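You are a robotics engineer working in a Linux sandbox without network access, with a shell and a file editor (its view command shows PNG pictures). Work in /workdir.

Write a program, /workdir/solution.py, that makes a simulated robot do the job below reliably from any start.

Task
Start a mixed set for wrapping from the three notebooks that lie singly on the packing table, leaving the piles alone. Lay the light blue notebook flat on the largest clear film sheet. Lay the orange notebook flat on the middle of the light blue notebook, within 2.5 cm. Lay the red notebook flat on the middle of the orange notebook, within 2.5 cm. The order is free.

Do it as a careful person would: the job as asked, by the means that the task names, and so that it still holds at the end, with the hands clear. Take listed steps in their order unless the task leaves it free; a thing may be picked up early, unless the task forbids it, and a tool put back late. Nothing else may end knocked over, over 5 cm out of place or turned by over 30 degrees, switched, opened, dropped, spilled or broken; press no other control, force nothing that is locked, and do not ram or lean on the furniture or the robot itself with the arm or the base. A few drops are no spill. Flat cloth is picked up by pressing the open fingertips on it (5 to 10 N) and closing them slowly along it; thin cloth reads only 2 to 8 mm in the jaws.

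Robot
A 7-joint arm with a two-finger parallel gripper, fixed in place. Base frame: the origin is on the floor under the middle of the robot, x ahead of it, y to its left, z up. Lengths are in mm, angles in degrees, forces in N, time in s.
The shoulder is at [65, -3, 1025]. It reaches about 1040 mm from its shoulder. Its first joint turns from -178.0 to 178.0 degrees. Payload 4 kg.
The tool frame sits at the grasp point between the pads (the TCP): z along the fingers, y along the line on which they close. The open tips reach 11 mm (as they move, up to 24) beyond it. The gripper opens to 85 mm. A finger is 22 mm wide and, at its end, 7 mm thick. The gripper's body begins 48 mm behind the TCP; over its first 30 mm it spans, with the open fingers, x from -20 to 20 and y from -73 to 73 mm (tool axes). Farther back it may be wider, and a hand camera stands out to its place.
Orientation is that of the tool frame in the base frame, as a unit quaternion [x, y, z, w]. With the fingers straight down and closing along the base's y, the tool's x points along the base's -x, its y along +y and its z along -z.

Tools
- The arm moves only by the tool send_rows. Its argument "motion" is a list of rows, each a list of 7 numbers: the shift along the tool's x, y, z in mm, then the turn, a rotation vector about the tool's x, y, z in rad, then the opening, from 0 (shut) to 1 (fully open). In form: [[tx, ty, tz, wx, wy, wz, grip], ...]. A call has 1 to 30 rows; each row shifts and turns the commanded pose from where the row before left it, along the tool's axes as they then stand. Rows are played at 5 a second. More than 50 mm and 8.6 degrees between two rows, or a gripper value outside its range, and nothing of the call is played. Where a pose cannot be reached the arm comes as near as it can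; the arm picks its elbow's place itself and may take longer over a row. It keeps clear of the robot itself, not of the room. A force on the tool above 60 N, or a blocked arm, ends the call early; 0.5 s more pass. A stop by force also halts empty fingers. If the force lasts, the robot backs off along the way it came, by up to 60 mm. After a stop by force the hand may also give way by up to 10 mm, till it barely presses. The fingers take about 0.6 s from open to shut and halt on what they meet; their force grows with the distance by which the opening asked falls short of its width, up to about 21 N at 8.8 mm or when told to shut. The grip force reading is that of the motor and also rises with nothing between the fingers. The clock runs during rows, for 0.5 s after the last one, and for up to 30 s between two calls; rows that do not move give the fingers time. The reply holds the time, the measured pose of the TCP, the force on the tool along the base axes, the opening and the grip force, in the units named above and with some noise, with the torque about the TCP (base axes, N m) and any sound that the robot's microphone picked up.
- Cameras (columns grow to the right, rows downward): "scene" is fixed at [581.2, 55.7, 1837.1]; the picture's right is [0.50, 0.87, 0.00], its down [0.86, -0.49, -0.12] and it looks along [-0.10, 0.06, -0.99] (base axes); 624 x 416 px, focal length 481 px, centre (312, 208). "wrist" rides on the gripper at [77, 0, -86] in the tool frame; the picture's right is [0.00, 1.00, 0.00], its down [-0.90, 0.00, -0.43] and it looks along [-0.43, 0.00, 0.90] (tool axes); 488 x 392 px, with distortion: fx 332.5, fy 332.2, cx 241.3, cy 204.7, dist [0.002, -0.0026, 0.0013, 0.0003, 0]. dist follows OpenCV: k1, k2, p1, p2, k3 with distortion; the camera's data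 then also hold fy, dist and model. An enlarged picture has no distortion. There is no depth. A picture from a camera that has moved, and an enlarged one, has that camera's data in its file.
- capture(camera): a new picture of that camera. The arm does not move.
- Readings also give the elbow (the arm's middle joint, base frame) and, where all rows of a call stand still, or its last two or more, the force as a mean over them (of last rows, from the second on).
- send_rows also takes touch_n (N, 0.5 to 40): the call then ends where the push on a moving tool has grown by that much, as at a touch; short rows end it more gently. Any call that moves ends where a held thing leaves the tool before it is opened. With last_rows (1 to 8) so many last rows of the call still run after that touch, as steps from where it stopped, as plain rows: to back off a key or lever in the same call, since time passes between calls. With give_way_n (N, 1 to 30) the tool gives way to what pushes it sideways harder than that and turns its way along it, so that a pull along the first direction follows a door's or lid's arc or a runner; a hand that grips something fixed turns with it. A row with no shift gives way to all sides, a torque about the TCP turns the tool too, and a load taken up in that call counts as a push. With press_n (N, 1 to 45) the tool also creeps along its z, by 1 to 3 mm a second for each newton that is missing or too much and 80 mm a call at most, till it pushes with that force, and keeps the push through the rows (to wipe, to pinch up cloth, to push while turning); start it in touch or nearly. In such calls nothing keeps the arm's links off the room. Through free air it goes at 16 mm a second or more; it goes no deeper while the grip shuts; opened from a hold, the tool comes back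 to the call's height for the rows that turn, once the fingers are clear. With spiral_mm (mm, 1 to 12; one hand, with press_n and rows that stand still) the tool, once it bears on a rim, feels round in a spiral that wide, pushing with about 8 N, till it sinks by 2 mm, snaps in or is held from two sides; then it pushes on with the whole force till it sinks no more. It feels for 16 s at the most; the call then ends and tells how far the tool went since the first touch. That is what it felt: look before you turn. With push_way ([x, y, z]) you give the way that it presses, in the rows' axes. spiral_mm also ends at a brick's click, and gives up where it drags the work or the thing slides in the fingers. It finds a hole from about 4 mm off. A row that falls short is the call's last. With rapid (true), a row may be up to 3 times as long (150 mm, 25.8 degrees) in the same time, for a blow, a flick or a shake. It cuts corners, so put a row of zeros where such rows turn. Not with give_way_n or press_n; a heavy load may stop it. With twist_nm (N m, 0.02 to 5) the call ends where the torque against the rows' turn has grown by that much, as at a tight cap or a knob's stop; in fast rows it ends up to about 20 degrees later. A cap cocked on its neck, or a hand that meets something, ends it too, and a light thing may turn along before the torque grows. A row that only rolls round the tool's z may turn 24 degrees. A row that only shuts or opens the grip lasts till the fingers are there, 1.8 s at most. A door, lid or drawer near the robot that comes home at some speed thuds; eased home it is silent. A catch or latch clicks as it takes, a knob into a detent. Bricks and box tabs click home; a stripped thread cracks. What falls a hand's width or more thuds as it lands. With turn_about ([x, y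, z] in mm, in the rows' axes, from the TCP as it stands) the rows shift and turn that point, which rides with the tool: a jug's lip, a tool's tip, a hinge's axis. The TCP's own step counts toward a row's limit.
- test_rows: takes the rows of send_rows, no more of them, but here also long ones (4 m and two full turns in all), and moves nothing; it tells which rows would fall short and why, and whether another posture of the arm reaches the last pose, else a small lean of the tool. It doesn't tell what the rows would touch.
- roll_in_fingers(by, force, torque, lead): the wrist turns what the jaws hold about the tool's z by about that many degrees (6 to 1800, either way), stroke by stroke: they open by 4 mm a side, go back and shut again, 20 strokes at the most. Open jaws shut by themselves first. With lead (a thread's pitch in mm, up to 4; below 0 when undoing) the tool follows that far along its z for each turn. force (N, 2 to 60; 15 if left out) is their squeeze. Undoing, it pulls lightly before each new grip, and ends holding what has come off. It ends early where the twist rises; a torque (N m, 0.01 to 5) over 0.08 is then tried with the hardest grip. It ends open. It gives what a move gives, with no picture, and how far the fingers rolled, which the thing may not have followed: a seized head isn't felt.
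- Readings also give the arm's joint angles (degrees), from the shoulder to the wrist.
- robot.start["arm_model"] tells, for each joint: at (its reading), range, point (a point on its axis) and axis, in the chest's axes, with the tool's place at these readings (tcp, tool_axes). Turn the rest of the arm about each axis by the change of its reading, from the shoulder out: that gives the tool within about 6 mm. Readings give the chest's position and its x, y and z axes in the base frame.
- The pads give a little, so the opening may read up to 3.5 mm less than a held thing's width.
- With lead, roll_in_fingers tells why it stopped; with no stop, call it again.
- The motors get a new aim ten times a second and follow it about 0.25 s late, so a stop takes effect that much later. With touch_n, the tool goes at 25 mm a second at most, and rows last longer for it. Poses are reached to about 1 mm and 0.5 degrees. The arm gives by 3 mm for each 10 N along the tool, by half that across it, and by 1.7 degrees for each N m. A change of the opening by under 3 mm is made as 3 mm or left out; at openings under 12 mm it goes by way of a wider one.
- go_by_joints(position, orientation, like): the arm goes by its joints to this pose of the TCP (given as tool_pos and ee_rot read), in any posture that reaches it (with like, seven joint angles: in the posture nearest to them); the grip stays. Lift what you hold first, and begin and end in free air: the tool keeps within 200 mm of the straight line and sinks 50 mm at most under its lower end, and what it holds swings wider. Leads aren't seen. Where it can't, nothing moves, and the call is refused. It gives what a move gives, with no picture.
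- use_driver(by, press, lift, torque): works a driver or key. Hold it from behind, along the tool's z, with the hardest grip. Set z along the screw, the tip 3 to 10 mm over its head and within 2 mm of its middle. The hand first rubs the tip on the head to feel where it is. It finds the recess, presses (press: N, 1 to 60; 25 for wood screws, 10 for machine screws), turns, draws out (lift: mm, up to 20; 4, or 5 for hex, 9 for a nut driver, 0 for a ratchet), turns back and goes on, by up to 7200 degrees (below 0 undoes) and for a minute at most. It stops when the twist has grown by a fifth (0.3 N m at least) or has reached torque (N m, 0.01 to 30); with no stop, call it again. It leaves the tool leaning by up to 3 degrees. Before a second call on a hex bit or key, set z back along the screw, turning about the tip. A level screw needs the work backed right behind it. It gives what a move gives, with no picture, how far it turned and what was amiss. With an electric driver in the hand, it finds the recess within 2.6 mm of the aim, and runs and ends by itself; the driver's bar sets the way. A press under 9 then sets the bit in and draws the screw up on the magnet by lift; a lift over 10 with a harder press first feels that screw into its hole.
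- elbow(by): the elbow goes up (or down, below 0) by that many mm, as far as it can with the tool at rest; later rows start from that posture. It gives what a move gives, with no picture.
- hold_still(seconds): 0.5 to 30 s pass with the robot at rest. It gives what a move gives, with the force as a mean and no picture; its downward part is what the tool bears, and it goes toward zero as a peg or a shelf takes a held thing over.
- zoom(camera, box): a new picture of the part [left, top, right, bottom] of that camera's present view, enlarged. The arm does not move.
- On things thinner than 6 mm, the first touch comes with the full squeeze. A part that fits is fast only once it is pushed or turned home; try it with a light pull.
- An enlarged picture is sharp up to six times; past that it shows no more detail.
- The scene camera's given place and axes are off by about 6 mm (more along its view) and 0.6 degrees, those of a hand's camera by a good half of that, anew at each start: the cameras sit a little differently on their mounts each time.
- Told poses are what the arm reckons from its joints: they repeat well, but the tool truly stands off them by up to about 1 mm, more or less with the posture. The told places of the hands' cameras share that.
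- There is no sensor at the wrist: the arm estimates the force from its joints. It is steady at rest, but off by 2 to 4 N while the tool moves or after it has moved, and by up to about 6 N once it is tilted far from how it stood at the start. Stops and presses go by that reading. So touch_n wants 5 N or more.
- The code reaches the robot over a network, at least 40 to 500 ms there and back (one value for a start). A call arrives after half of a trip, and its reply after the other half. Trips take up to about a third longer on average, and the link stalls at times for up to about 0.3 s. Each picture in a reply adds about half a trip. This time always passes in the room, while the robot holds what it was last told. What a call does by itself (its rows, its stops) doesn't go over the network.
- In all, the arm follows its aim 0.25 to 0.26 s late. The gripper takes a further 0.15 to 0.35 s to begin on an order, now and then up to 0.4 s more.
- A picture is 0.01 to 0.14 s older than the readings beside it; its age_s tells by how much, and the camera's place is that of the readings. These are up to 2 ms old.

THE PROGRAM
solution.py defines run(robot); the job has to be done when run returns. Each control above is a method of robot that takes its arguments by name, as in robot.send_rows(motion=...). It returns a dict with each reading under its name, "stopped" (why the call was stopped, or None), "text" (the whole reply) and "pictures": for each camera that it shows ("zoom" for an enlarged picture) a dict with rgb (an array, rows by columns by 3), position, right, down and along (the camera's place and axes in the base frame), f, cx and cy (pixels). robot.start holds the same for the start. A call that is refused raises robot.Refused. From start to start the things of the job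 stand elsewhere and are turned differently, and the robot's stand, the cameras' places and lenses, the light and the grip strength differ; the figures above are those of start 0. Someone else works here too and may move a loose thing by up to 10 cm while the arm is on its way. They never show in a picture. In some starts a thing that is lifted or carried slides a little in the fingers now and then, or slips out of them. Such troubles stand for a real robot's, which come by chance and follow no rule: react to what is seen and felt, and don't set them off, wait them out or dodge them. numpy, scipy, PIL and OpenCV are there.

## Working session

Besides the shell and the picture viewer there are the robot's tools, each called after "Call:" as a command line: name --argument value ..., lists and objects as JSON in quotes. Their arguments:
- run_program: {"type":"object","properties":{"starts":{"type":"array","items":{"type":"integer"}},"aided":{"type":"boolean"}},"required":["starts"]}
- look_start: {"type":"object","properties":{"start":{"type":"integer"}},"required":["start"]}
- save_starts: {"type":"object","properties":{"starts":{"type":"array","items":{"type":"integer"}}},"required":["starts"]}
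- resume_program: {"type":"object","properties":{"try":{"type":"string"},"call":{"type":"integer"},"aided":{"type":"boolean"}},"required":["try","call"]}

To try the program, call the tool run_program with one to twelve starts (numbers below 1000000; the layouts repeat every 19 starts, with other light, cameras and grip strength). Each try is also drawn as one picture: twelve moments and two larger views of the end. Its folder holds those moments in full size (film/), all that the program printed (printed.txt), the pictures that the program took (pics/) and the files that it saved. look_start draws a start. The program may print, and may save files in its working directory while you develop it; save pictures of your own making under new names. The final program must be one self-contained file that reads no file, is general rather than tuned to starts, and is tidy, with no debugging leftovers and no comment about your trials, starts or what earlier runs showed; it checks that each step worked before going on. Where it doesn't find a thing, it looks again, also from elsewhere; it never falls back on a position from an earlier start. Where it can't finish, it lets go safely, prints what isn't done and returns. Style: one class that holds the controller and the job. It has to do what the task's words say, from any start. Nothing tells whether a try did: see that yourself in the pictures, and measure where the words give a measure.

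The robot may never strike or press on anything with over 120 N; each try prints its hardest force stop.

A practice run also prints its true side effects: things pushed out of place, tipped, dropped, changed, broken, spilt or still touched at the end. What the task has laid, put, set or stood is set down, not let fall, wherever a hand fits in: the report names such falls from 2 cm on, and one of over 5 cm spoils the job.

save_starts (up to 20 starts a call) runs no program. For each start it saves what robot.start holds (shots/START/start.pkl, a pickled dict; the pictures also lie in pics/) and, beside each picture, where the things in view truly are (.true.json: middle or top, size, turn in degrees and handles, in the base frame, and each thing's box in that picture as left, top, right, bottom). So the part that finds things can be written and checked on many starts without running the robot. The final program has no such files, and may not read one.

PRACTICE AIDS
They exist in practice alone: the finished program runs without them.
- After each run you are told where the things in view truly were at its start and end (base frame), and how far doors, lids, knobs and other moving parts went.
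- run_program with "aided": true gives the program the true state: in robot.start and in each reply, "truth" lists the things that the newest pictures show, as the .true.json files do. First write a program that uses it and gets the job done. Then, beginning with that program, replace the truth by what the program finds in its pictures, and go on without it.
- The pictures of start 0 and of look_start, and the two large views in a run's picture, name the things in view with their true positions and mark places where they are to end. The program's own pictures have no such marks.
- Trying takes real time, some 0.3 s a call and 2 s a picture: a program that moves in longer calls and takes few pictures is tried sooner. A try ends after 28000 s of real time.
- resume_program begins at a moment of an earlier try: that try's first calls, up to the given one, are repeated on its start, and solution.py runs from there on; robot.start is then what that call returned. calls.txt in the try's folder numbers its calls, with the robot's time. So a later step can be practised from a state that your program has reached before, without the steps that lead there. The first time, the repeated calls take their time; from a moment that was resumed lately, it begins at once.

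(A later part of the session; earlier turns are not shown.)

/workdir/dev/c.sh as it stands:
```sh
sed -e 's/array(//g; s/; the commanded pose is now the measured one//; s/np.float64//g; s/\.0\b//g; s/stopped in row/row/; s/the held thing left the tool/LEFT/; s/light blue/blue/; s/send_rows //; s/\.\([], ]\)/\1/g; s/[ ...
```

Call:
run_program --starts '[140,135,139,142]' --aided true

```text
start 140: the program ran to its end; ended at 750 s after 418 calls; force stops 0; side effects: none; picture: runs/037_start140/film.png
truly, at the start (base frame, mm): light blue notebook middle [631.0, 142.0, 763.0], turned -172.0 degrees; wrapping film middle [625.0, -208.0, 760.0], its own corners [[422.0, -28.0, 760.0], [487.0, -442.0, 760.0], [828.0, -389.0, 760.0], [763.0, 26.0, 760.0]], 100% lying open; orange notebook middle [454.0, 306.0, 764.0], turned -90.0 degrees; red notebook middle [637.0, 405.0, 764.0], turned -90.0 degrees; cover of the light blue notebook middle [627.0, 141.0, 767.0], turned to -0.0 degrees (shut 0.0, open 170.0)
truly, at the end (base frame, mm): light blue notebook middle [633.0, -213.0, 764.0], turned -172.0 degrees; wrapping film middle [626.0, -219.0, 760.0], its own corners [[425.0, -35.0, 760.0], [485.0, -451.0, 760.0], [827.0, -402.0, 760.0], [767.0, 14.0, 760.0]], 100% lying open; orange notebook middle [635.0, -222.0, 771.0], turned -174.0 degrees; red notebook middle [637.0, -225.0, 778.0], turned -177.0 degrees
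truly, parts that move: cover of the light blue notebook turns from 0 (shut) to 170 (open) degrees: -0 at the start, -0 to -0 on the way, -0 at the end; tape roll turns from 0 (shut) to 360 (open) degrees: -0 at the start, -0 to -0 on the way, -0 at the end
{'orange': [(80, 5, 0)], 'red': [(125, -15, 10)]}
setback: the light blue notebook was no longer under the fingers
setback: the notebook left the fingers
setback: forced drop
setback: the notebook left the fingers
setback: forced drop
setback: the orange notebook has been moved on the stack
setback: the notebook left the fingers
The notebooks are stacked on the film.

start 135: the program ran to its end; ended at 316 s after 207 calls; force stops 0; side effects: none; picture: runs/037_start135/film.png
truly, at the start (base frame, mm): light blue notebook middle [677.0, 90.0, 763.0], turned -142.0 degrees; wrapping film middle [675.0, -158.0, 760.0], its own corners [[472.0, 22.0, 760.0], [537.0, -393.0, 760.0], [878.0, -339.0, 760.0], [813.0, 76.0, 760.0]], 100% lying open; orange notebook middle [625.0, 308.0, 764.0], turned -90.0 degrees; red notebook middle [522.0, 559.0, 764.0], turned -90.0 degrees; cover of the light blue notebook middle [674.0, 87.0, 767.0], turned to -0.0 degrees (shut 0.0, open 170.0)
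truly, at the end (base frame, mm): light blue notebook middle [677.0, -150.0, 764.0], turned -172.0 degrees; wrapping film middle [675.0, -158.0, 760.0], its own corners [[472.0, 24.0, 760.0], [536.0, -392.0, 760.0], [877.0, -339.0, 760.0], [813.0, 76.0, 760.0]], 100% lying open; orange notebook middle [676.0, -142.0, 771.0], turned -171.0 degrees; red notebook middle [677.0, -144.0, 778.0], turned -166.0 degrees
truly, parts that move: cover of the light blue notebook turns from 0 (shut) to 170 (open) degrees: -0 at the start, -0 to -0 on the way, -0 at the end; tape roll turns from 0 (shut) to 360 (open) degrees: -0 at the start, -0 to -0 on the way, -0 at the end
{'orange': [(62, 10, -8)], 'red': [(58, -6, 6), (140, 0, 0)]}
setback: the notebook left the fingers
setback: the notebook left the fingers
setback: forced drop
The notebooks are stacked on the film.

start 139: the program ran to its end; ended at 1047 s after 580 calls; force stops 0; side effects: none; picture: runs/037_start139/film.png
truly, at the start (base frame, mm): light blue notebook middle [461.0, 360.0, 763.0], turned 20.0 degrees; wrapping film middle [625.0, -158.0, 760.0], its own corners [[422.0, 22.0, 760.0], [487.0, -392.0, 760.0], [828.0, -339.0, 760.0], [763.0, 76.0, 760.0]], 100% lying open; orange notebook middle [685.0, 273.0, 764.0], turned -90.0 degrees; red notebook middle [655.0, 607.0, 764.0], turned -90.0 degrees; tape roll middle [773.0, -465.0, 846.0], turned to -0.0 degrees (shut 0.0, open 360.0); tape dispenser middle [724.0, -471.0, 828.0], turned -82.0 degrees
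truly, at the end (base frame, mm): light blue notebook middle [608.0, -181.0, 764.0], turned -3.0 degrees; wrapping film middle [626.0, -157.0, 760.0], its own corners [[423.0, 24.0, 760.0], [487.0, -391.0, 760.0], [828.0, -339.0, 760.0], [764.0, 77.0, 760.0]], 100% lying open; orange notebook middle [612.0, -181.0, 771.0], turned 176.0 degrees; red notebook middle [612.0, -181.0, 778.0], turned 177.0 degrees
truly, parts that move: tape roll turns from 0 (shut) to 360 (open) degrees: -0 at the start, -0 to -0 on the way, 0 at the end; cover of the light blue notebook turns from 0 (shut) to 170 (open) degrees: -0 at the start, -0 to -0 on the way, -0 at the end
{'orange': [(62, 10, -8)], 'red': [(58, -6, 6), (140, 0, 0)]}
setback: forced drop
setback: the notebook left the fingers
setback: the notebook left the fingers
setback: forced drop
setback: there is no way to push the red notebook off the film
setback: there is no way to push the red notebook off the film
setback: there is no way to push the red notebook off the film
setback: stopped in row 3: the held thing left the tool; the commanded pose is now the measured one
setback: the notebook left the fingers
setback: the notebook left the fingers
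setback: the notebook left the fingers
setback: the notebook left the fingers
setback: the notebook left the fingers
setback: the notebook left the fingers
setback: the arm fell short of its pose
The notebooks are stacked on the film.

start 142: the program ran to its end; ended at 363 s after 237 calls; force stops 0; side effects: none; picture: runs/037_start142/film.png
truly, at the start (base frame, mm): light blue notebook middle [665.0, 62.0, 763.0], turned -113.0 degrees; wrapping film middle [725.0, -258.0, 760.0], its own corners [[522.0, -78.0, 760.0], [587.0, -493.0, 760.0], [928.0, -439.0, 760.0], [863.0, -24.0, 760.0]], 100% lying open; orange notebook middle [726.0, 214.0, 764.0], turned -90.0 degrees; red notebook middle [842.0, 328.0, 764.0], turned -90.0 degrees
truly, at the end (base frame, mm): light blue notebook middle [724.0, -232.0, 764.0], turned -177.0 degrees; wrapping film middle [726.0, -265.0, 760.0], its own corners [[525.0, -83.0, 760.0], [587.0, -498.0, 760.0], [928.0, -447.0, 760.0], [866.0, -31.0, 760.0]], 100% lying open; orange notebook middle [723.0, -242.0, 771.0], turned -177.0 degrees; red notebook middle [716.0, -240.0, 778.0], turned 4.0 degrees
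truly, parts that move: cover of the light blue notebook turns from 0 (shut) to 170 (open) degrees: -0 at the start, -0 to -0 on the way, -0 at the end; tape roll turns from 0 (shut) to 360 (open) degrees: -0 at the start, -0 to -0 on the way, -0 at the end
{'orange': [(115, -10, 5)], 'red': [(85, 8, 0)]}
setback: the notebook left the fingers
setback: the notebook left the fingers
setback: forced drop
The notebooks are stacked on the film.
```

```bash
cd /workdir && ls runs | tail -8 && cat dev/mk.sh && wc -l dev/main.py && sh dev/c.sh runs/037_start139/log.txt | grep -v touch_down | cut -c1-130 | head -200
```

```text
035_start145
036_start135
036_start139
036_start140
037_start135
037_start139
037_start140
037_start142
cd /workdir; if [ "$1" = aid ]; then cat dev/main.py dev/aid.py > solution.py; else cp dev/main.py solution.py; fi
1021 dev/main.py
9 locate_edge 0.5 390
15 locate_film 625 -161 99 625 -158 760
20 locate orange 687 271 0 685 273 764 -90 0
23 locate red 656 606 0 655 607 764 -90 0
28 locate blue 466 363 110 461 360 763 20 0
43 drag blue 466 363 110 506 454 145 413 464 180 46 758.9
48 locate blue 418 462 0 417 457 763 89 0
60 take -0 34 7.3 103.8 84.6 17.6 88.7 75.1 74.6 -79.1
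67 in hand -3 1 73 expected z 64 yaw 1 7.3
76 lay 624 -155 -81 34.8 64.9 20.4 83.5 46.1 61.4 -47
81 locate blue 628 -169 100 623 -168 764 10 0
84 locate_film 625 -161 99 625 -158 760
89 locate orange 687 272 0 685 273 764 -90 0
105 drag orange 687 272 0 550 368 0 413 464 0 46 758.8
111 locate orange 480 422 0 479 423 764 -90 0
123 push orange 180 67
127 locate orange 414 421 1 414 421 764 -89 0
137 take 1 36 7.3 102.4 83.6 13.5 98 80.1 76.5 -89.1
143 in hand 1 1 64 expected z 62 yaw 0 7.3
152 lay 627 -106 -88 33.4 69.5 16.2 65.5 39.6 78.1 -42.1
156 locate orange 627 -107 92 628 -107 771 -178 0
156 locate_covered blue 631 -169 98 623 -168 764 10 0
166 push orange 92 100 1
171 locate orange 624 -6 92 625 -7 764 -178 0
171 locate_covered blue 629 -161 100 623 -163 764 10 0
174 locate_film 625 -161 99 625 -158 760
178 locate orange 624 -7 92 625 -7 764 -178 0
190 push orange 182 120
194 locate orange 504 -13 92 505 -12 764 -178 0
194 locate_covered blue 628 -161 100 624 -162 764 10 0
198 locate_film 625 -161 99 625 -158 760
201 locate orange 504 -13 92 505 -12 764 -178 0
216 push orange 92 140
222 locate orange 498 127 92 499 127 764 -178 0
239 STOP row 2: LEFT 462.7 444.4 796.6 46.5 -1.2 1.1 -0.7
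240 drag orange 498 127 92 456 285 136 413 444 180 46 758.9
243 locate orange 428 465 159 428 465 764 -111 0
256 drag orange 428 465 159 420 494 170 413 524 180 46 758.8
260 locate orange 414 522 0 414 522 764 -90 0
270 take 0 36 7.3 102.9 86.3 18.9 77 73.3 75.7 -69.1
271 STOP row 7: LEFT 506.3 356 826.4 0 -0.7 1.2 -0.5
281 locate orange 582 386 159 582 386 764 -111 0
294 drag orange 582 386 159 497 425 170 413 464 180 46 758.8
298 locate orange 417 463 0 416 463 764 -90 0
309 take -0 33 7.3 103.2 84.5 16.7 88.5 75.7 75.5 -78.8
311 STOP row 8: LEFT 520 277.3 826.8 0 -0.3 0.6 0
321 locate orange 590 291 154 589 292 764 -115 0
335 drag orange 590 291 154 502 367 168 413 444 180 46 758.8
339 locate orange 417 443 1 416 443 764 -90 0
351 take 1 35 7.3 101.4 83.7 13.2 93.7 80.1 77.6 -85.1
356 sight_landing 628 -161 35 -> 630 -163 35 624 -162 764 10 0
359 in hand -1 0 62 expected z 63 yaw 0 7.3
368 lay 629 -157 -80 32.8 63.3 17.2 84.7 50.2 62.2 -48.8
373 locate orange 628 -157 100 629 -156 771 -170 0
373 locate_covered blue 628 -157 100 624 -162 764 11 0
377 locate_film 625 -161 99 625 -158 760
382 locate red 656 606 0 655 607 764 -90 0
396 STOP row 2: LEFT 411.9 484.9 792.5 60.5 -1.7 1.5 -1.2
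397 drag red 656 606 0 534 545 0 413 484 0 60 758.8
400 locate red 413 488 0 413 488 764 -90 0
410 take 0 37 7.3 101.6 84.7 15 84.5 77.5 77.6 -76.3
416 in hand 21 -11 92 expected z 61 yaw 12 7.6
426 lay 612 -101 -74 40.5 60.2 17.3 91.8 51.7 60.2 -52.7
431 locate red 644 -127 120 644 -126 764 -150 0
431 locate_covered orange 615 -283 83 615 -284 771 173 0
435 locate_film 625 -161 99 625 -158 760
438 locate red 644 -128 120 644 -126 764 -150 0
440 locate red 644 -128 120 644 -126 764 -150 0
440 locate_covered orange 615 -284 84 615 -284 771 173 0
444 locate_film 623 -161 98.5 625 -158 760
447 locate red 644 -128 120 644 -126 764 -150 0
449 locate red 644 -128 120 644 -126 764 -150 0
449 locate_covered orange 615 -284 84 615 -284 771 173 0
453 locate_film 623 -161 98.5 625 -158 760
455 locate red 644 -128 120 644 -126 764 -150 0
457 locate red 644 -127 120 644 -126 764 -150 0
457 locate_covered orange 615 -284 84 615 -284 771 173 0
460 locate_film 625 -161 99 625 -158 760
463 locate red 644 -128 120 644 -126 764 -150 0
475 push red 390 30
479 locate red 668 -112 120 669 -110 764 -150 0
479 locate_covered orange 614 -284 83 615 -285 771 173 0
482 locate_film 623 -161 98.5 625 -158 760
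485 locate red 668 -112 120 669 -110 764 -150 0
503 push red 120 300
508 locate red 516 146 120 517 146 764 -150 0
519 STOP row 3: LEFT 505.5 269.9 788.4 46.5 -3.3 3.1 2
520 drag FAILED Setbackrow 3: LEFT
527 locate red 484 297 136 485 298 764 -134 0
539 STOP row 3: LEFT 460.6 444.2 797.2 45.9 -1.4 1.8 -2.5
540 drag red 484 297 136 449 370 158 413 444 180 46 758.8
544 locate red 415 444 0 415 444 764 -90 0
554 take -0 36 7.3 102.9 84.2 15.6 91.7 76.7 76 -82.3
556 STOP row 8: LEFT 524 242.6 827.1 0 -0.9 0.1 -0.7
565 locate red 595 248 150 594 250 764 -121 0
578 STOP row 2: LEFT 462.5 404 795.5 45.6 -0.4 0.3 -3.6
580 drag red 595 248 150 504 326 165 414 404 180 46 758.9
583 locate red 416 403 0 415 403 764 -90 0
593 take 0 37 7.3 102.7 84.1 13.9 100.2 79.6 76.1 -91.4
595 STOP row 14: LEFT 609.8 9.3 831.3 0 -0.3 1.8 1.3
602 locate red 627 -53 112 627 -52 764 -159 0
605 locate_film 625 -161 99 626 -158 760
608 locate red 627 -53 112 627 -52 764 -159 0
622 push red 112 210
628 locate red 548 141 112 548 142 764 -158 0
644 STOP row 2: LEFT 462.3 404.5 795.3 46.5 -0.1 1.1 -2.4
645 drag red 548 141 112 481 273 146 414 404 180 46 758.9
649 locate red 426 407 174 425 408 764 -97 0
660 push red 180 12
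664 locate red 413 405 -2 412 405 764 -92 0
674 take -2 36 7.3 102.7 83.5 13.8 97.9 77 76.2 -88
676 STOP row 8: LEFT 530 214.4 828.5 0 -2.3 2.2 -1
685 locate red 588 236 145 588 237 764 -125 0
698 STOP row 2: LEFT 462 405 795.4 46.5 -2.3 0.4 -0.9
699 drag red 588 236 145 501 320 163 414 404 180 46 758.9
703 locate red 417 403 0 416 403 764 -90 0
715 take -0 35 7.3 102.6 83.4 14 99.4 78.6 75.7 -89.8
716 STOP row 6: LEFT 501.6 293.2 828.7 0 -1.5 0.4 -0.3
725 locate red 578 332 162 577 332 764 -108 0
738 STOP row 3: LEFT 461.6 465.4 794.7 45.9 1 0.6 -2.3
739 drag red 578 332 162 496 398 172 413 464 180 46 758.9
743 locate red 413 463 0 412 463 764 -90 0
754 take 0 36 7.3 102.9 84.1 15.7 89.4 77 75.9 -80.3
755 STOP row 14: LEFT 602.6 30.7 832.5 0 -0.9 1.4 -0.4
763 locate red 618 -4 114 619 -3 764 -156 0
766 locate_film 627 -160 98 626 -158 760
769 locate red 618 -4 114 619 -3 764 -156 0
780 push red 384 60
783 locate red 673 19 114 674 21 764 -156 0
787 locate_film 627 -160 98 626 -158 760
790 locate red 673 19 114 674 21 764 -156 0
805 push red 114 150
810 locate red 611 154 114 612 155 764 -156 0
826 STOP row 3: LEFT 460.3 403.1 796.9 45.9 -0.4 -0.1 -2
827 drag red 611 154 114 512 279 147 414 404 180 46 758.9
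832 locate red 417 403 -1 416 403 764 -91 0
842 take -1 35 7.3 102.6 83.7 13.9 98.9 78.1 76 -89.4
845 STOP row 9: LEFT 538.7 195.7 829.8 0 -2.7 0.8 -0.5
854 locate red 600 198 142 600 200 764 -128 0
870 drag red 600 198 142 507 301 161 414 404 180 46 758.9
874 locate red 414 403 0 414 403 764 -90 0
884 take -0 36 7.3 102.8 83.7 13.8 99.5 78.4 76 -90.1
890 sight_landing 614 -284 36 -> 613 -286 36 616 -285 771 173 0
892 in hand 1 0 61 expected z 61 yaw 0 7.3
902 lay 613 -280 -94 20 66.6 21.1 73.7 43 65.9 -39.6
905 locate red 613 -283 86 615 -282 778 175 0
905 locate_covered orange 613 -283 86 615 -285 771 173 0
905 locate_covered blue 613 -283 86 610 -285 764 -5 0
910 locate_film 625 -161 99 626 -158 760
922 push red 86 30 0
926 locate red 614 -283 86 615 -282 778 175 0
926 locate_covered orange 614 -283 86 615 -285 771 173 0
926 locate_covered blue 614 -283 86 610 -285 764 -5 0
930 locate_film 623 -161 98.5 626 -158 760
936 push FAILED Setbackthe arm fell short of its pose
945 locate red 614 -284 86 615 -282 778 175 0
945 locate_covered orange 614 -284 86 615 -285 771 173 0
945 locate_covered blue 614 -284 86 610 -285 764 -5 0
949 locate_film 627 -160 98 626 -158 760
962 push red 86 30 0
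966 locate red 611 -254 86 613 -253 778 177 0
966 locate_covered orange 611 -254 86 612 -253 771 175 0
966 locate_covered blue 612 -268 86 609 -267 764 -4 0
975 push orange 266 14 1
979 locate red 610 -273 87 611 -272 778 177 0
979 locate_covered orange 610 -273 87 612 -272 771 176 0
979 locate_covered blue 610 -273 87 608 -276 764 -4 0
983 locate_film 627 -160 98 626 -158 760
998 push red 87 30 0
1002 locate red 611 -241 87 612 -239 778 177 0
1002 locate_covered orange 611 -241 87 612 -239 771 176 0
1002 locate_covered blue 611 -241 87 608 -239 764 -3 0
1005 locate_film 625 -161 99 626 -157 760
1019 push red 87 30 0
1023 locate red 610 -212 88 611 -211 778 177 0
1023 locate_covered orange 610 -212 88 611 -210 771 176 0
1023 locate_covered blue 610 -212 88 607 -211 764 -3 0
1026 locate_film 626 -160 97.5 626 -157 760
1038 push red 88 30 0
1042 locate red 611 -182 87 612 -181 778 177 0
1042 locate_covered orange 611 -182 87 612 -181 771 176 0
1042 locate_covered blue 611 -182 87 608 -181 764 -3 0
1046 locate_film 623 -161 98.5 626 -157 760
```

```bash
cd /workdir && sed -n 1,520p dev/main.py
```

```text
"""Stack the light blue, orange and red notebooks on the largest film sheet.

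A notebook is wider than the jaws open, so each one is slid over the table's front edge, taken
there by its faces, carried low, and laid down far edge first. Lengths are in mm, angles in degrees.
"""
from collections import namedtuple

import cv2
import numpy as np
from scipy.spatial.transform import Rotation

UP = np.array([0.0, 0.0, 1.0])

# A rectangle on the table: its middle, the heading of its long side, and (length, width).
Rect = namedtuple("Rect", "xy heading size")


class Setback(Exception):
    """A step did not come out as intended."""


class NotebookStacker:
    ORDER = ("light blue", "orange", "red")
    HUES = {"light blue": (198, 20), "orange": (36, 22), "red": (352, 17)}  # middle, half range
    HIDDEN_VOTE = 0.05              # in a fit, for a place where another notebook may hide the one sought
    COVER = (146.0, 89.0)
    OUTLINE = (146.0, 99.0)         # the cover with room for the coil on either side
    THICKNESS = 7.2
    FILM = (420.0, 345.0)
    BENCH_HEIGHT = 760.0            # serves until the table has been touched

    SHOULDER = np.array([60.0, 0.0, 1025.0])
    WRIST_TO_TCP = 309.0
    EASY_REACH, FULL_REACH = 695.0, 722.0       # shoulder to wrist
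    HAND_CAMERA = np.array([77.0, 0.0, -86.0])
    FULL_OPENING, SIDE_OPENING = 85.0, 36.0
    FINGER_HALF_WIDTH, FINGER_THICKNESS = 11.0, 7.5

    STATIONS = np.arange(400.0, 621.0, 20.0)    # along the edge, where a level hand clears the stand
    STATION_DEPTH = 27.0            # how far a notebook's middle stays inside the edge
    CARRY_PITCH, LANDING_PITCH, PARTING_PITCH = 14.0, 21.0, 30.0
    CARRY_GAP = 24.0                # under a carried notebook's far edge, which sinks if it slides in the grip
    LAYING_CREEP = 6.0              # a notebook runs on by this much while it is laid down
    BRISK_STEP = 48.0               # a row of a brisk push
    SHORT_PUSH = 30.0               # little enough for the film to come along without harm
    STACK_TOLERANCE, FILM_TOLERANCE = 12.0, 40.0
    MOST_STEPS, MOST_SETBACKS_IN_A_ROW = 150, 10

    def __init__(self, robot):
        self.robot = robot
        self.opening = self.FULL_OPENING
        self.table_z = self.BENCH_HEIGHT
        self.edge_heading = 0.0     # of the front edge's inward normal
        self.edge_offset = None     # of the front edge along that normal
        self.film = None
        self.film_home = None       # where its middle was first seen
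        self.books = {}
        self.touched_heights = []
        self.stacked = []
        self.holding = False
        self.in_posture = False
        self.note(robot.start)

    # ------------------------------------------------------------------ geometry

    @staticmethod
    def unit(heading):
        angle = np.radians(heading)
        return np.stack([np.cos(angle), np.sin(angle)], axis=-1)

    @staticmethod
    def wrap(angle, period=360.0):
        return (angle + period / 2) % period - period / 2

    def bearing(self, xy):
        """Heading from the shoulder to a place."""
        dx, dy = np.asarray(xy)[:2] - self.SHOULDER[:2]
        return np.degrees(np.arctan2(dy, dx))

    def depth(self, xy):
        """How far inside the table's front edge a place lies."""
        return np.asarray(xy) @ self.unit(self.edge_heading) - self.edge_offset

    def on_table(self, depth, along):
        return (np.multiply.outer(self.edge_offset + depth, self.unit(self.edge_heading))
                + np.multiply.outer(along, self.unit(self.edge_heading + 90)))

    def half_extent(self, rect, heading):
        turn = np.radians(rect.heading - heading)
        return (rect.size[0] * np.abs(np.cos(turn)) + rect.size[1] * np.abs(np.sin(turn))) / 2

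    def gap(self, a, b):
        """Clearance between two rectangles, negative where they overlap. Takes arrays of poses."""
        gaps = [np.abs(np.sum((a.xy - b.xy) * self.unit(axis), axis=-1))
                - self.half_extent(a, axis) - self.half_extent(b, axis)
                for axis in (a.heading, a.heading + 90, b.heading, b.heading + 90)]
        return np.max(np.broadcast_arrays(*gaps), axis=0)

    def inset(self, inner, outer):
        """How far one rectangle lies within another, negative where it sticks out."""
        return min(side / 2 - abs((inner.xy - outer.xy) @ self.unit(axis)) - self.half_extent(inner, axis)
                   for side, axis in zip(outer.size, (outer.heading, outer.heading + 90)))

    def point_inset(self, xy, outer):
        return self.inset(Rect(xy, 0.0, (0.0, 0.0)), outer)

    def outline(self, book):
        return book._replace(size=self.OUTLINE)

    def upright(self, heading, lean=0.0):
        """Fingers down and leaning towards the heading; the hand camera is on that side."""
        out, lean = np.append(self.unit(heading), 0), np.radians(lean)
        x, z = out * np.cos(lean) + UP * np.sin(lean), out * np.sin(lean) - UP * np.cos(lean)
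        return np.column_stack([x, np.cross(z, x), z])

    def level(self, heading, pitch=0.0):
        """Fingers along the heading and pitched down, one above the other; tool y points up."""
        pitch = np.radians(pitch)
        x = np.append(self.unit(heading + 90), 0)
        z = np.append(self.unit(heading), 0) * np.cos(pitch) - UP * np.sin(pitch)
        return np.column_stack([x, np.cross(z, x), z])

    @staticmethod
    def tip_length(opening):
        """How far the fingertips reach beyond the TCP; they swing on 57.5 mm links."""
        return np.sqrt(57.5 ** 2 - (opening / 2 - 5.7) ** 2) - 32.8

    def reaching(self, pose_at, least_lean=0):
        """The pose pose_at(lean) that leans no more than the arm's reach demands, or None."""
        for lean in range(least_lean, 56):
            position, axes = pose_at(lean)
            span = np.linalg.norm(position - self.WRIST_TO_TCP * axes[:, 2] - self.SHOULDER)
            if span < np.interp(lean, (30, 55), (self.EASY_REACH, self.FULL_REACH)):
                return position, axes
        return None

    def fingertip_pose(self, xy, z, heading, opening, least_lean=0):
        """The pose that puts the lowest edge of the fingertips at a point, or None."""
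        def pose_at(lean):
            axes = self.upright(heading, lean)
            tip = [-self.FINGER_HALF_WIDTH, 0, self.tip_length(opening)]
            return np.append(xy, z) - axes @ tip, axes
        return self.reaching(pose_at, least_lean)

    # ------------------------------------------------------------------ arm

    def note(self, reply):
        self.reply = reply
        self.position = np.array(reply["tool_pos"], float)
        self.axes = Rotation.from_quat(reply["ee_rot"]).as_matrix()

    def rows_through(self, poses, step=40.0, turn=7.0, start=None):
        """Rows that lead through poses (position, axes), each optionally with a new opening."""
        position, axes = start or (self.position, self.axes)
        rows = []
        for goal, goal_axes, *opening in poses:
            self.opening = opening[0] if opening else self.opening
            spin = Rotation.from_matrix(axes.T @ goal_axes).as_rotvec()
            count = max(1, int(np.ceil(max(np.linalg.norm(goal - position) / step,
                                           np.degrees(np.linalg.norm(spin)) / turn))))
            for _ in range(count):
                shift = axes.T @ (goal - position) / count
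                rows.append([float(v) for v in (*shift, *spin / count, self.opening / self.FULL_OPENING)])
                axes = axes @ Rotation.from_rotvec(spin / count).as_matrix()
            position = goal
        return rows

    def play(self, rows, parting=False, **options):
        """Plays rows; tells whether a touch that was asked for ended them.

        Fingertips that part from a pressed cover are reported like a lost thing, which is then no fault.
        """
        for first in range(0, len(rows), 30):
            self.note(self.robot.send_rows(motion=rows[first:first + 30], **options))
            stop = self.reply["stopped"] or ""
            if self.holding and (self.reply["width"] < 2.5 or "left the tool" in stop):
                self.holding = False
                raise Setback("the notebook left the fingers")
            if "as much as was asked" in stop or (parting and "left the tool" in stop):
                return True
            if stop:
                raise Setback(stop)
        return False

    def move(self, *poses, step=40.0, turn=7.0):
        self.play(self.rows_through(poses, step, turn))
        if np.linalg.norm(self.position - poses[-1][0]) > 15:
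            self.in_posture = False
            raise Setback("the arm fell short of its pose")

    def shift(self, offset, step=40.0):
        self.play(self.rows_through([(self.position + offset, self.axes)], step))

    def feel(self, offset, step=3.0):
        """Moves slowly by the offset at most; tells whether the tool met something."""
        return self.play(self.rows_through([(self.position + offset, self.axes)], step), touch_n=6)

    def set_opening(self, opening):
        self.opening = opening
        self.play([[0, 0, 0, 0, 0, 0, opening / self.FULL_OPENING]] * 2)

    def swing(self, pose, like):
        """Goes through free air to a pose, in the posture nearest to the given joint angles."""
        self.note(self.robot.go_by_joints(position=pose[0].tolist(), like=[float(q) for q in like],
                                          orientation=Rotation.from_matrix(pose[1]).as_quat().tolist()))
        if self.reply["stopped"]:
            raise Setback(self.reply["stopped"])

    def rise(self, height=120.0):
        """Lifts the TCP straight up to at least this height over the table."""
        missing = self.table_z + height - self.position[2]
        if missing > 5:
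            self.shift(missing * UP)

    def travel(self, pose, opening):
        """Brings the upright hand to a pose above the table, staying well over the notebooks."""
        self.rise(min(120.0, pose[0][2] - self.table_z))
        if not self.in_posture:
            bearing = self.bearing(pose[0])
            self.swing((pose[0], pose[1]), [bearing, 35, 0, 80, 0, 60, 0])
            self.in_posture = True
        self.move((*pose, opening), step=45.0, turn=8.0)

    def touch_down(self, pose, opening, margin=8.0):
        """Lowers the fingertips to about this pose until they touch; returns how much higher that was."""
        position, axes = pose
        self.travel((position + 55 * UP, axes), opening)
        self.move((position + margin * UP, axes), step=16.0)
        if not self.feel(-(2 * margin + 6) * UP):
            raise Setback("the fingertips found nothing to touch")
        return self.position[2] - position[2]

    # ------------------------------------------------------------------ pictures

    def capture(self, camera):
        picture = dict(self.robot.capture(camera=camera)["pictures"][camera])
        picture["clear"] = np.ones(picture["rgb"].shape[:2], np.uint8)
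        if camera == "wrist":
            inner, tip = self.reply["width"] / 2 - 2, self.tip_length(self.reply["width"]) + 3
            for side in (-1, 1):
                finger = np.array([[x, side * y, z] for x in (-13, 15) for y, z in (
                    (inner, tip), (inner + 13, tip), (inner + 37, tip - 55), (inner, tip - 55),
                    (inner, -55), (75, -55))])
                corners = self.project(picture, self.position + finger @ self.axes.T)
                cv2.fillConvexPoly(picture["clear"], cv2.convexHull(corners.astype(np.int32)), 0)
        return picture

    @staticmethod
    def project(picture, points):
        rays = points - np.asarray(picture["position"])
        distance = np.maximum(rays @ picture["along"], 1.0)
        x, y = rays @ picture["right"] / distance, rays @ picture["down"] / distance
        k1, k2, p1, p2, k3 = picture.get("dist", np.zeros(5))
        r2 = np.minimum(x * x + y * y, 2.0)
        radial = 1 + r2 * (k1 + r2 * (k2 + r2 * k3))
        x, y = (x * radial + 2 * p1 * x * y + p2 * (r2 + 2 * x * x),
                y * radial + 2 * p2 * x * y + p1 * (r2 + 2 * y * y))
        return np.stack([picture["cx"] + picture["f"] * x,
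                         picture["cy"] + picture.get("fy", picture["f"]) * y], axis=-1)

    def plan_view(self, picture, middle, radius, cell, z, slope=(0.0, 0.0)):
        """The picture as a square map (columns along x) of a plane through middle and z, and where it is seen."""
        ticks = np.arange(-round(radius / cell), round(radius / cell) + 1) * cell
        x, y = np.meshgrid(ticks, ticks)
        points = np.stack([middle[0] + x, middle[1] + y, z + slope[0] * x + slope[1] * y], axis=-1)
        pixels = np.clip(self.project(picture, points), -10, 5000).astype(np.float32)
        rgb = cv2.remap(picture["rgb"].astype(np.float32), pixels, None, cv2.INTER_LINEAR,
                        borderMode=cv2.BORDER_REPLICATE)
        return rgb, cv2.remap(picture["clear"], pixels, None, cv2.INTER_NEAREST) > 0

    @staticmethod
    def table_brightness(picture):
        rgb = picture["rgb"].astype(np.float32)
        value = rgb.max(axis=2)
        return np.percentile(value[value - rgb.min(axis=2) < 0.2 * value + 1], 80)

    def colour_masks(self, picture, rgb):
        hue = cv2.cvtColor(rgb / 255, cv2.COLOR_RGB2HSV)[..., 0]
        vivid = np.ptp(rgb, axis=2) > np.maximum(0.36 * self.table_brightness(picture), 0.38 * rgb.max(axis=2))
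        return {colour: vivid & (np.abs(self.wrap(hue - middle)) < span)
                for colour, (middle, span) in self.HUES.items()}

    def fit_rectangle(self, votes, middle, cell, size, about=None):
        """Lays a rectangle on a map of votes (+1 for, -1 against, 0 unseen), at any heading or about one.

        Returns it with the shares of its area for and against, and of its surround for.
        """
        half = votes.shape[0] // 2
        inner = tuple(2 * round((side / cell - 1) / 2) + 1 for side in size)
        outer = tuple(side + 2 * max(2, round(0.08 * size[1] / cell)) for side in inner)

        def turned(heading):
            matrix = cv2.getRotationMatrix2D((half, half), heading, 1)
            return cv2.warpAffine(votes, matrix, votes.shape)

        def total(values, box):
            return cv2.boxFilter(values, -1, box, normalize=False, borderType=cv2.BORDER_CONSTANT)

        def best(heading):
            values = turned(heading)
            favour = np.maximum(values, 0)
            score = total(values, inner) - total(favour, outer) + total(favour, inner)
            _, peak, _, place = cv2.minMaxLoc(cv2.GaussianBlur(score, (0, 0), 1.0))
            return peak, heading, place

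        headings = np.arange(0.0, 180.0, 5.0) if about is None else about + np.arange(-15.0, 16.0, 5.0)
        rough = max(best(heading) for heading in headings)[1]
        _, heading, (column, row) = max(best(rough + change) for change in np.arange(-4, 4.1, 0.5))
        values = turned(heading)
        favour, against = np.maximum(values, 0), np.maximum(-values, 0)
        inside, area = total(favour, inner)[row, column], np.prod(inner)
        xy = middle + cell * ((column - half) * self.unit(heading) + (row - half) * self.unit(heading + 90))
        return (Rect(xy, heading, size), inside / area, total(against, inner)[row, column] / area,
                (total(favour, outer)[row, column] - inside) / (np.prod(outer) - area))

    @staticmethod
    def solid(mask):
        """A cover's colour mask without specks, and with its print and glare filled in."""
        mask = cv2.morphologyEx(mask.astype(np.uint8), cv2.MORPH_OPEN, np.ones((3, 3)))
        mask = cv2.morphologyEx(mask, cv2.MORPH_CLOSE, cv2.getStructuringElement(cv2.MORPH_ELLIPSE, (25, 25)))
        for contour in cv2.findContours(mask, cv2.RETR_EXTERNAL, cv2.CHAIN_APPROX_SIMPLE)[0]:
            cv2.fillConvexPoly(mask, cv2.convexHull(contour), 1)
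        return mask > 0

    def fit_cover(self, picture, colour, spot, z, radius=140.0, slope=(0.0, 0.0), about=None, above=()):
        """Lays a cover on its colour near a spot; the dark hand and the covers named in above may hide it."""
        rgb, seen = self.plan_view(picture, spot, radius, 1.0, z, slope)
        masks = {name: mask & seen for name, mask in self.colour_masks(picture, rgb).items()}
        cover = self.solid(masks[colour])
        others = np.any([self.solid(masks[name]) for name in above], axis=0)
        bare = seen & (rgb.max(axis=2) > 0.35 * self.table_brightness(picture))
        votes = np.select([cover, others, bare], [1.0, self.HIDDEN_VOTE, -1.0]).astype(np.float32)
        size = (self.COVER[0] / np.hypot(1, np.hypot(*slope)), self.COVER[1])
        return self.fit_rectangle(votes, spot, 1.0, size, about)

    def find_book(self, picture, colour, z, near=None, within=220.0, least_seen=0.8):
        """The cover of this colour and of a notebook's size at the height z, or None."""
        middle, radius = (np.array([620.0, 100.0]), 720.0) if near is None else (near, within)
        rgb, seen = self.plan_view(picture, middle, radius, 4.0, z)
        patches = cv2.dilate((self.colour_masks(picture, rgb)[colour] & seen).astype(np.uint8), np.ones((5, 5)))
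        _, _, stats, centres = cv2.connectedComponentsWithStats(patches)
        found = []
        for area, centre in zip(stats[1:, cv2.CC_STAT_AREA] * 16, centres[1:]):
            spot = middle + 4.0 * (centre - patches.shape[0] // 2)
            if least_seen < area / np.prod(self.COVER) < 2.5 and np.linalg.norm(spot - self.SHOULDER[:2]) < 1000:
                book, favour, against, spill = self.fit_cover(picture, colour, spot, z, above=self.ORDER)
                # The top of a pile looks too large; so, a little, may anything seen from close by.
                most_spill = 0.22 + 150 / np.linalg.norm(picture["position"] - np.append(spot, z))
                if favour >= least_seen and against < 0.2 and spill < most_spill:
                    found.append((favour - spill, book))
        return max(found, key=lambda entry: entry[0])[1] if found else None

    def hidden_corners(self, picture, colour):
        """The corners of a notebook on the table at which a close picture does not show its colour."""
        book, radius = self.books[colour], 120
        rgb, seen = self.plan_view(picture, book.xy, radius, 1.0, self.table_z + self.THICKNESS)
        shown = self.solid(self.colour_masks(picture, rgb)[colour]) | ~seen
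        sides = self.unit(book.heading + np.array([0, 90])) * (np.array(self.COVER) / 2 - (6, 10.5))[:, None]
        corners = np.round(np.array([[1, 1], [1, -1], [-1, 1], [-1, -1]]) @ sides).astype(int)
        return [book.xy + (x, y) for x, y in corners if not shown[radius + y, radius + x]]

    def find_film(self, picture):
        """The best place for the large sheet in a picture, and whether a sheet of its size is seen there.

        The film is a little greener than the cloth under it, whatever the shading.
        """
        middle, cell = np.array([650.0, 0.0]), 5.0
        smooth = dict(picture, rgb=cv2.GaussianBlur(picture["rgb"].astype(np.float32), (0, 0), 1.2))
        rgb, seen = self.plan_view(smooth, middle, 800.0, cell, self.table_z)
        value = rgb.max(axis=2)
        pale = seen & (value > 0.55 * self.table_brightness(picture)) & (np.ptp(rgb, axis=2) < 0.22 * value)
        usable = (pale & (rgb.min(axis=2) < 250)).astype(np.float32)
        if usable.sum() < 500:
            return None, False
        green = np.log(rgb + 1) @ np.array([-0.5, 1, -0.5], np.float32)
        green = np.clip(green - np.median(green[usable > 0]), -0.03, 0.03)
        green = cv2.blur(green * usable, (3, 3)) / np.maximum(cv2.blur(usable, (3, 3)), 1e-3)
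        levels = np.clip(128 + 4000 * green, 0, 255).astype(np.uint8)
        threshold, _ = cv2.threshold(levels[usable > 0], 0, 255, cv2.THRESH_OTSU)
        covered = np.any(list(self.colour_masks(picture, rgb).values()), axis=0)
        covered = cv2.dilate(covered.astype(np.uint8), np.ones((5, 5))) > 0
        votes = np.where(usable > 0, np.where(levels > threshold, 1, -1), np.where(seen & ~pale, -1, 0))
        votes = (votes * ~covered).astype(np.float32)
        film, favour, against, spill = self.fit_rectangle(votes, middle, cell, self.FILM)
        return (film if favour > 0.25 else None), favour > 0.62 and against < 0.08 and spill < 0.3

    def find_edge(self, picture, middle, radius):
        """The table's front edge against the dark floor: (heading of its normal, offset), or None."""
        cell = radius / 150
        rgb, seen = self.plan_view(picture, middle, radius, cell, self.table_z)
        light = cv2.blur(rgb.min(axis=2), (1, 5)) / self.table_brightness(picture)
        points = []
        for row in range(0, light.shape[0], 3):
            for column in np.flatnonzero((light[row, :-1] < 0.42) & (light[row, 1:] >= 0.42)):
                floor, top = slice(column - 12, column - 2), slice(column + 3, column + 25)
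                if (12 <= column < light.shape[1] - 25 and seen[row, floor.start:top.stop].all()
                        and light[row, floor].max() < 0.42 and light[row, top].min() > 0.5):
                    points.append(middle + cell * (np.array([column + 0.5, row]) - light.shape[0] // 2))
        if len(points) < 15:
            return None
        points, lines = np.array(points), []
        for heading in np.arange(-20, 20.1, 0.5):
            offsets = points @ self.unit(heading)
            support = np.clip(1 - np.abs(offsets[:, None] - offsets) / (3 * cell), 0, 1).sum(axis=1)
            lines.append((support.max(), heading, offsets[support.argmax()]))
        support, heading, offset = max(lines)
        return (heading, offset) if support > 12 else None

    # ------------------------------------------------------------------ looking

    def look_at(self, xy, distance=300.0):
        """A picture of a place from above, with the open fingers out of the way."""
        heading = self.bearing(xy)

        def pose_at(lean):
            axes = self.upright(heading, lean)
            sight = axes @ [-0.24, 0, 0.97]
            return np.append(xy, self.table_z) - distance * sight - axes @ self.HAND_CAMERA, axes

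        pose = self.reaching(pose_at, least_lean=10)
        if pose is None:
            raise Setback("a place to be looked at is out of reach")
        self.travel(pose, self.FULL_OPENING)
        return self.capture("wrist")

    def sweep(self):
        """Wide pictures that between them cover the table within reach."""
        for heading, radius in ((20, 600), (50, 650), (-20, 620), (35, 820), (0, 820), (-30, 800)):
            yield self.look_at(self.SHOULDER[:2] + radius * self.unit(heading), 520.0)

    def locate_edge(self):
        for spot in ([470.0, 480.0], [560.0, 400.0], [400.0, 560.0]):
            edge = self.find_edge(self.look_at(np.array(spot), 400.0), np.array(spot), 300.0)
            if edge is not None:
                self.edge_heading, self.edge_offset = edge
                return
        raise Setback("the table's front edge was not found")

    def locate_film(self):
        def guesses():
            if self.film is not None:
                yield self.film
            yield self.find_film(self.capture("scene"))[0]
            for picture in self.sweep():
                yield self.find_film(picture)[0]

        for film in guesses():
            for _ in range(3):
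                if film is None or np.linalg.norm(film.xy - self.SHOULDER[:2]) > 880:
                    break
                aim = film.xy
                film, fits = self.find_film(self.look_at(aim, 590.0))
                if fits and np.linalg.norm(film.xy - aim) < 80:
                    self.film = film
                    return
        raise Setback("the large film sheet was not found")

    def top_z(self, colour, xy):
        """The height of a notebook's cover, were it lying at this place."""
        below = self.ORDER[:self.ORDER.index(colour)]
        layers = sum(np.linalg.norm(self.books[name].xy - xy) < 60 for name in below if name in self.stacked)
        return self.table_z + (layers + 1) * self.THICKNESS

    def locate(self, colour):
        """Measures a notebook from close above; returns it and the picture."""
        def guesses():
            z = self.table_z + self.THICKNESS
            if colour in self.books:
                yield self.books[colour]
            yield self.find_book(self.capture("scene"), colour, z, least_seen=0.5)
            for picture in self.sweep():
                yield self.find_book(picture, colour, z, least_seen=0.5)

        for book in guesses():
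            for _ in range(3):
                if book is None:
                    break
                aim, picture = book.xy, self.look_at(book.xy)
                book = self.find_book(picture, colour, self.top_z(colour, aim), aim, 300.0, least_seen=0.3)
                if book is not None and np.linalg.norm(book.xy - aim) < 45:
                    self.books[colour] = book
                    return book, picture
        raise Setback(f"the {colour} notebook was not found")

    def same_place(self, a, b, distance, turn):
        return np.linalg.norm(a.xy - b.xy) < distance and abs(self.wrap(a.heading - b.heading, 180)) < turn

    def singles(self, besides):
        return [name for name in self.ORDER if name != besides and name not in self.stacked]

    def check_others(self, besides):
        """Looks again at any other notebook that the overhead camera shows in a new place."""
        picture = self.capture("scene")
        for colour in self.stacked[-1:] + self.singles(besides):
            known = self.books.get(colour)
            z = self.top_z(colour, known.xy) if known else self.table_z + self.THICKNESS
            book = self.find_book(picture, colour, z)
            if known and (book is None or self.same_place(book, known, 35, 10)):
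                continue
            if book:
                self.books[colour] = book
            if colour in self.stacked:
                self.stacked.pop()
                raise Setback(f"the {colour} notebook has been moved on the stack")
            self.locate(colour)

    def locate_covered(self, colour, upper, picture):
        """Measures a stacked notebook by what shows of it; if nothing does, it is right under the upper one."""
        layers = self.ORDER.index(colour) + 1
        book, favour, against, _ = self.fit_cover(picture, colour, upper.xy, self.table_z + layers * self.THICKNESS,
                                                  radius=230.0, above=self.ORDER[layers:])
        shows = favour > self.HIDDEN_VOTE + 0.01
        if shows and against < 0.15:
            self.books[colour] = book
        elif not shows and np.linalg.norm(self.books[colour].xy - upper.xy) < 130:
            self.books[colour] = upper
        return self.books[colour]

    # ------------------------------------------------------------------ planning slides
```

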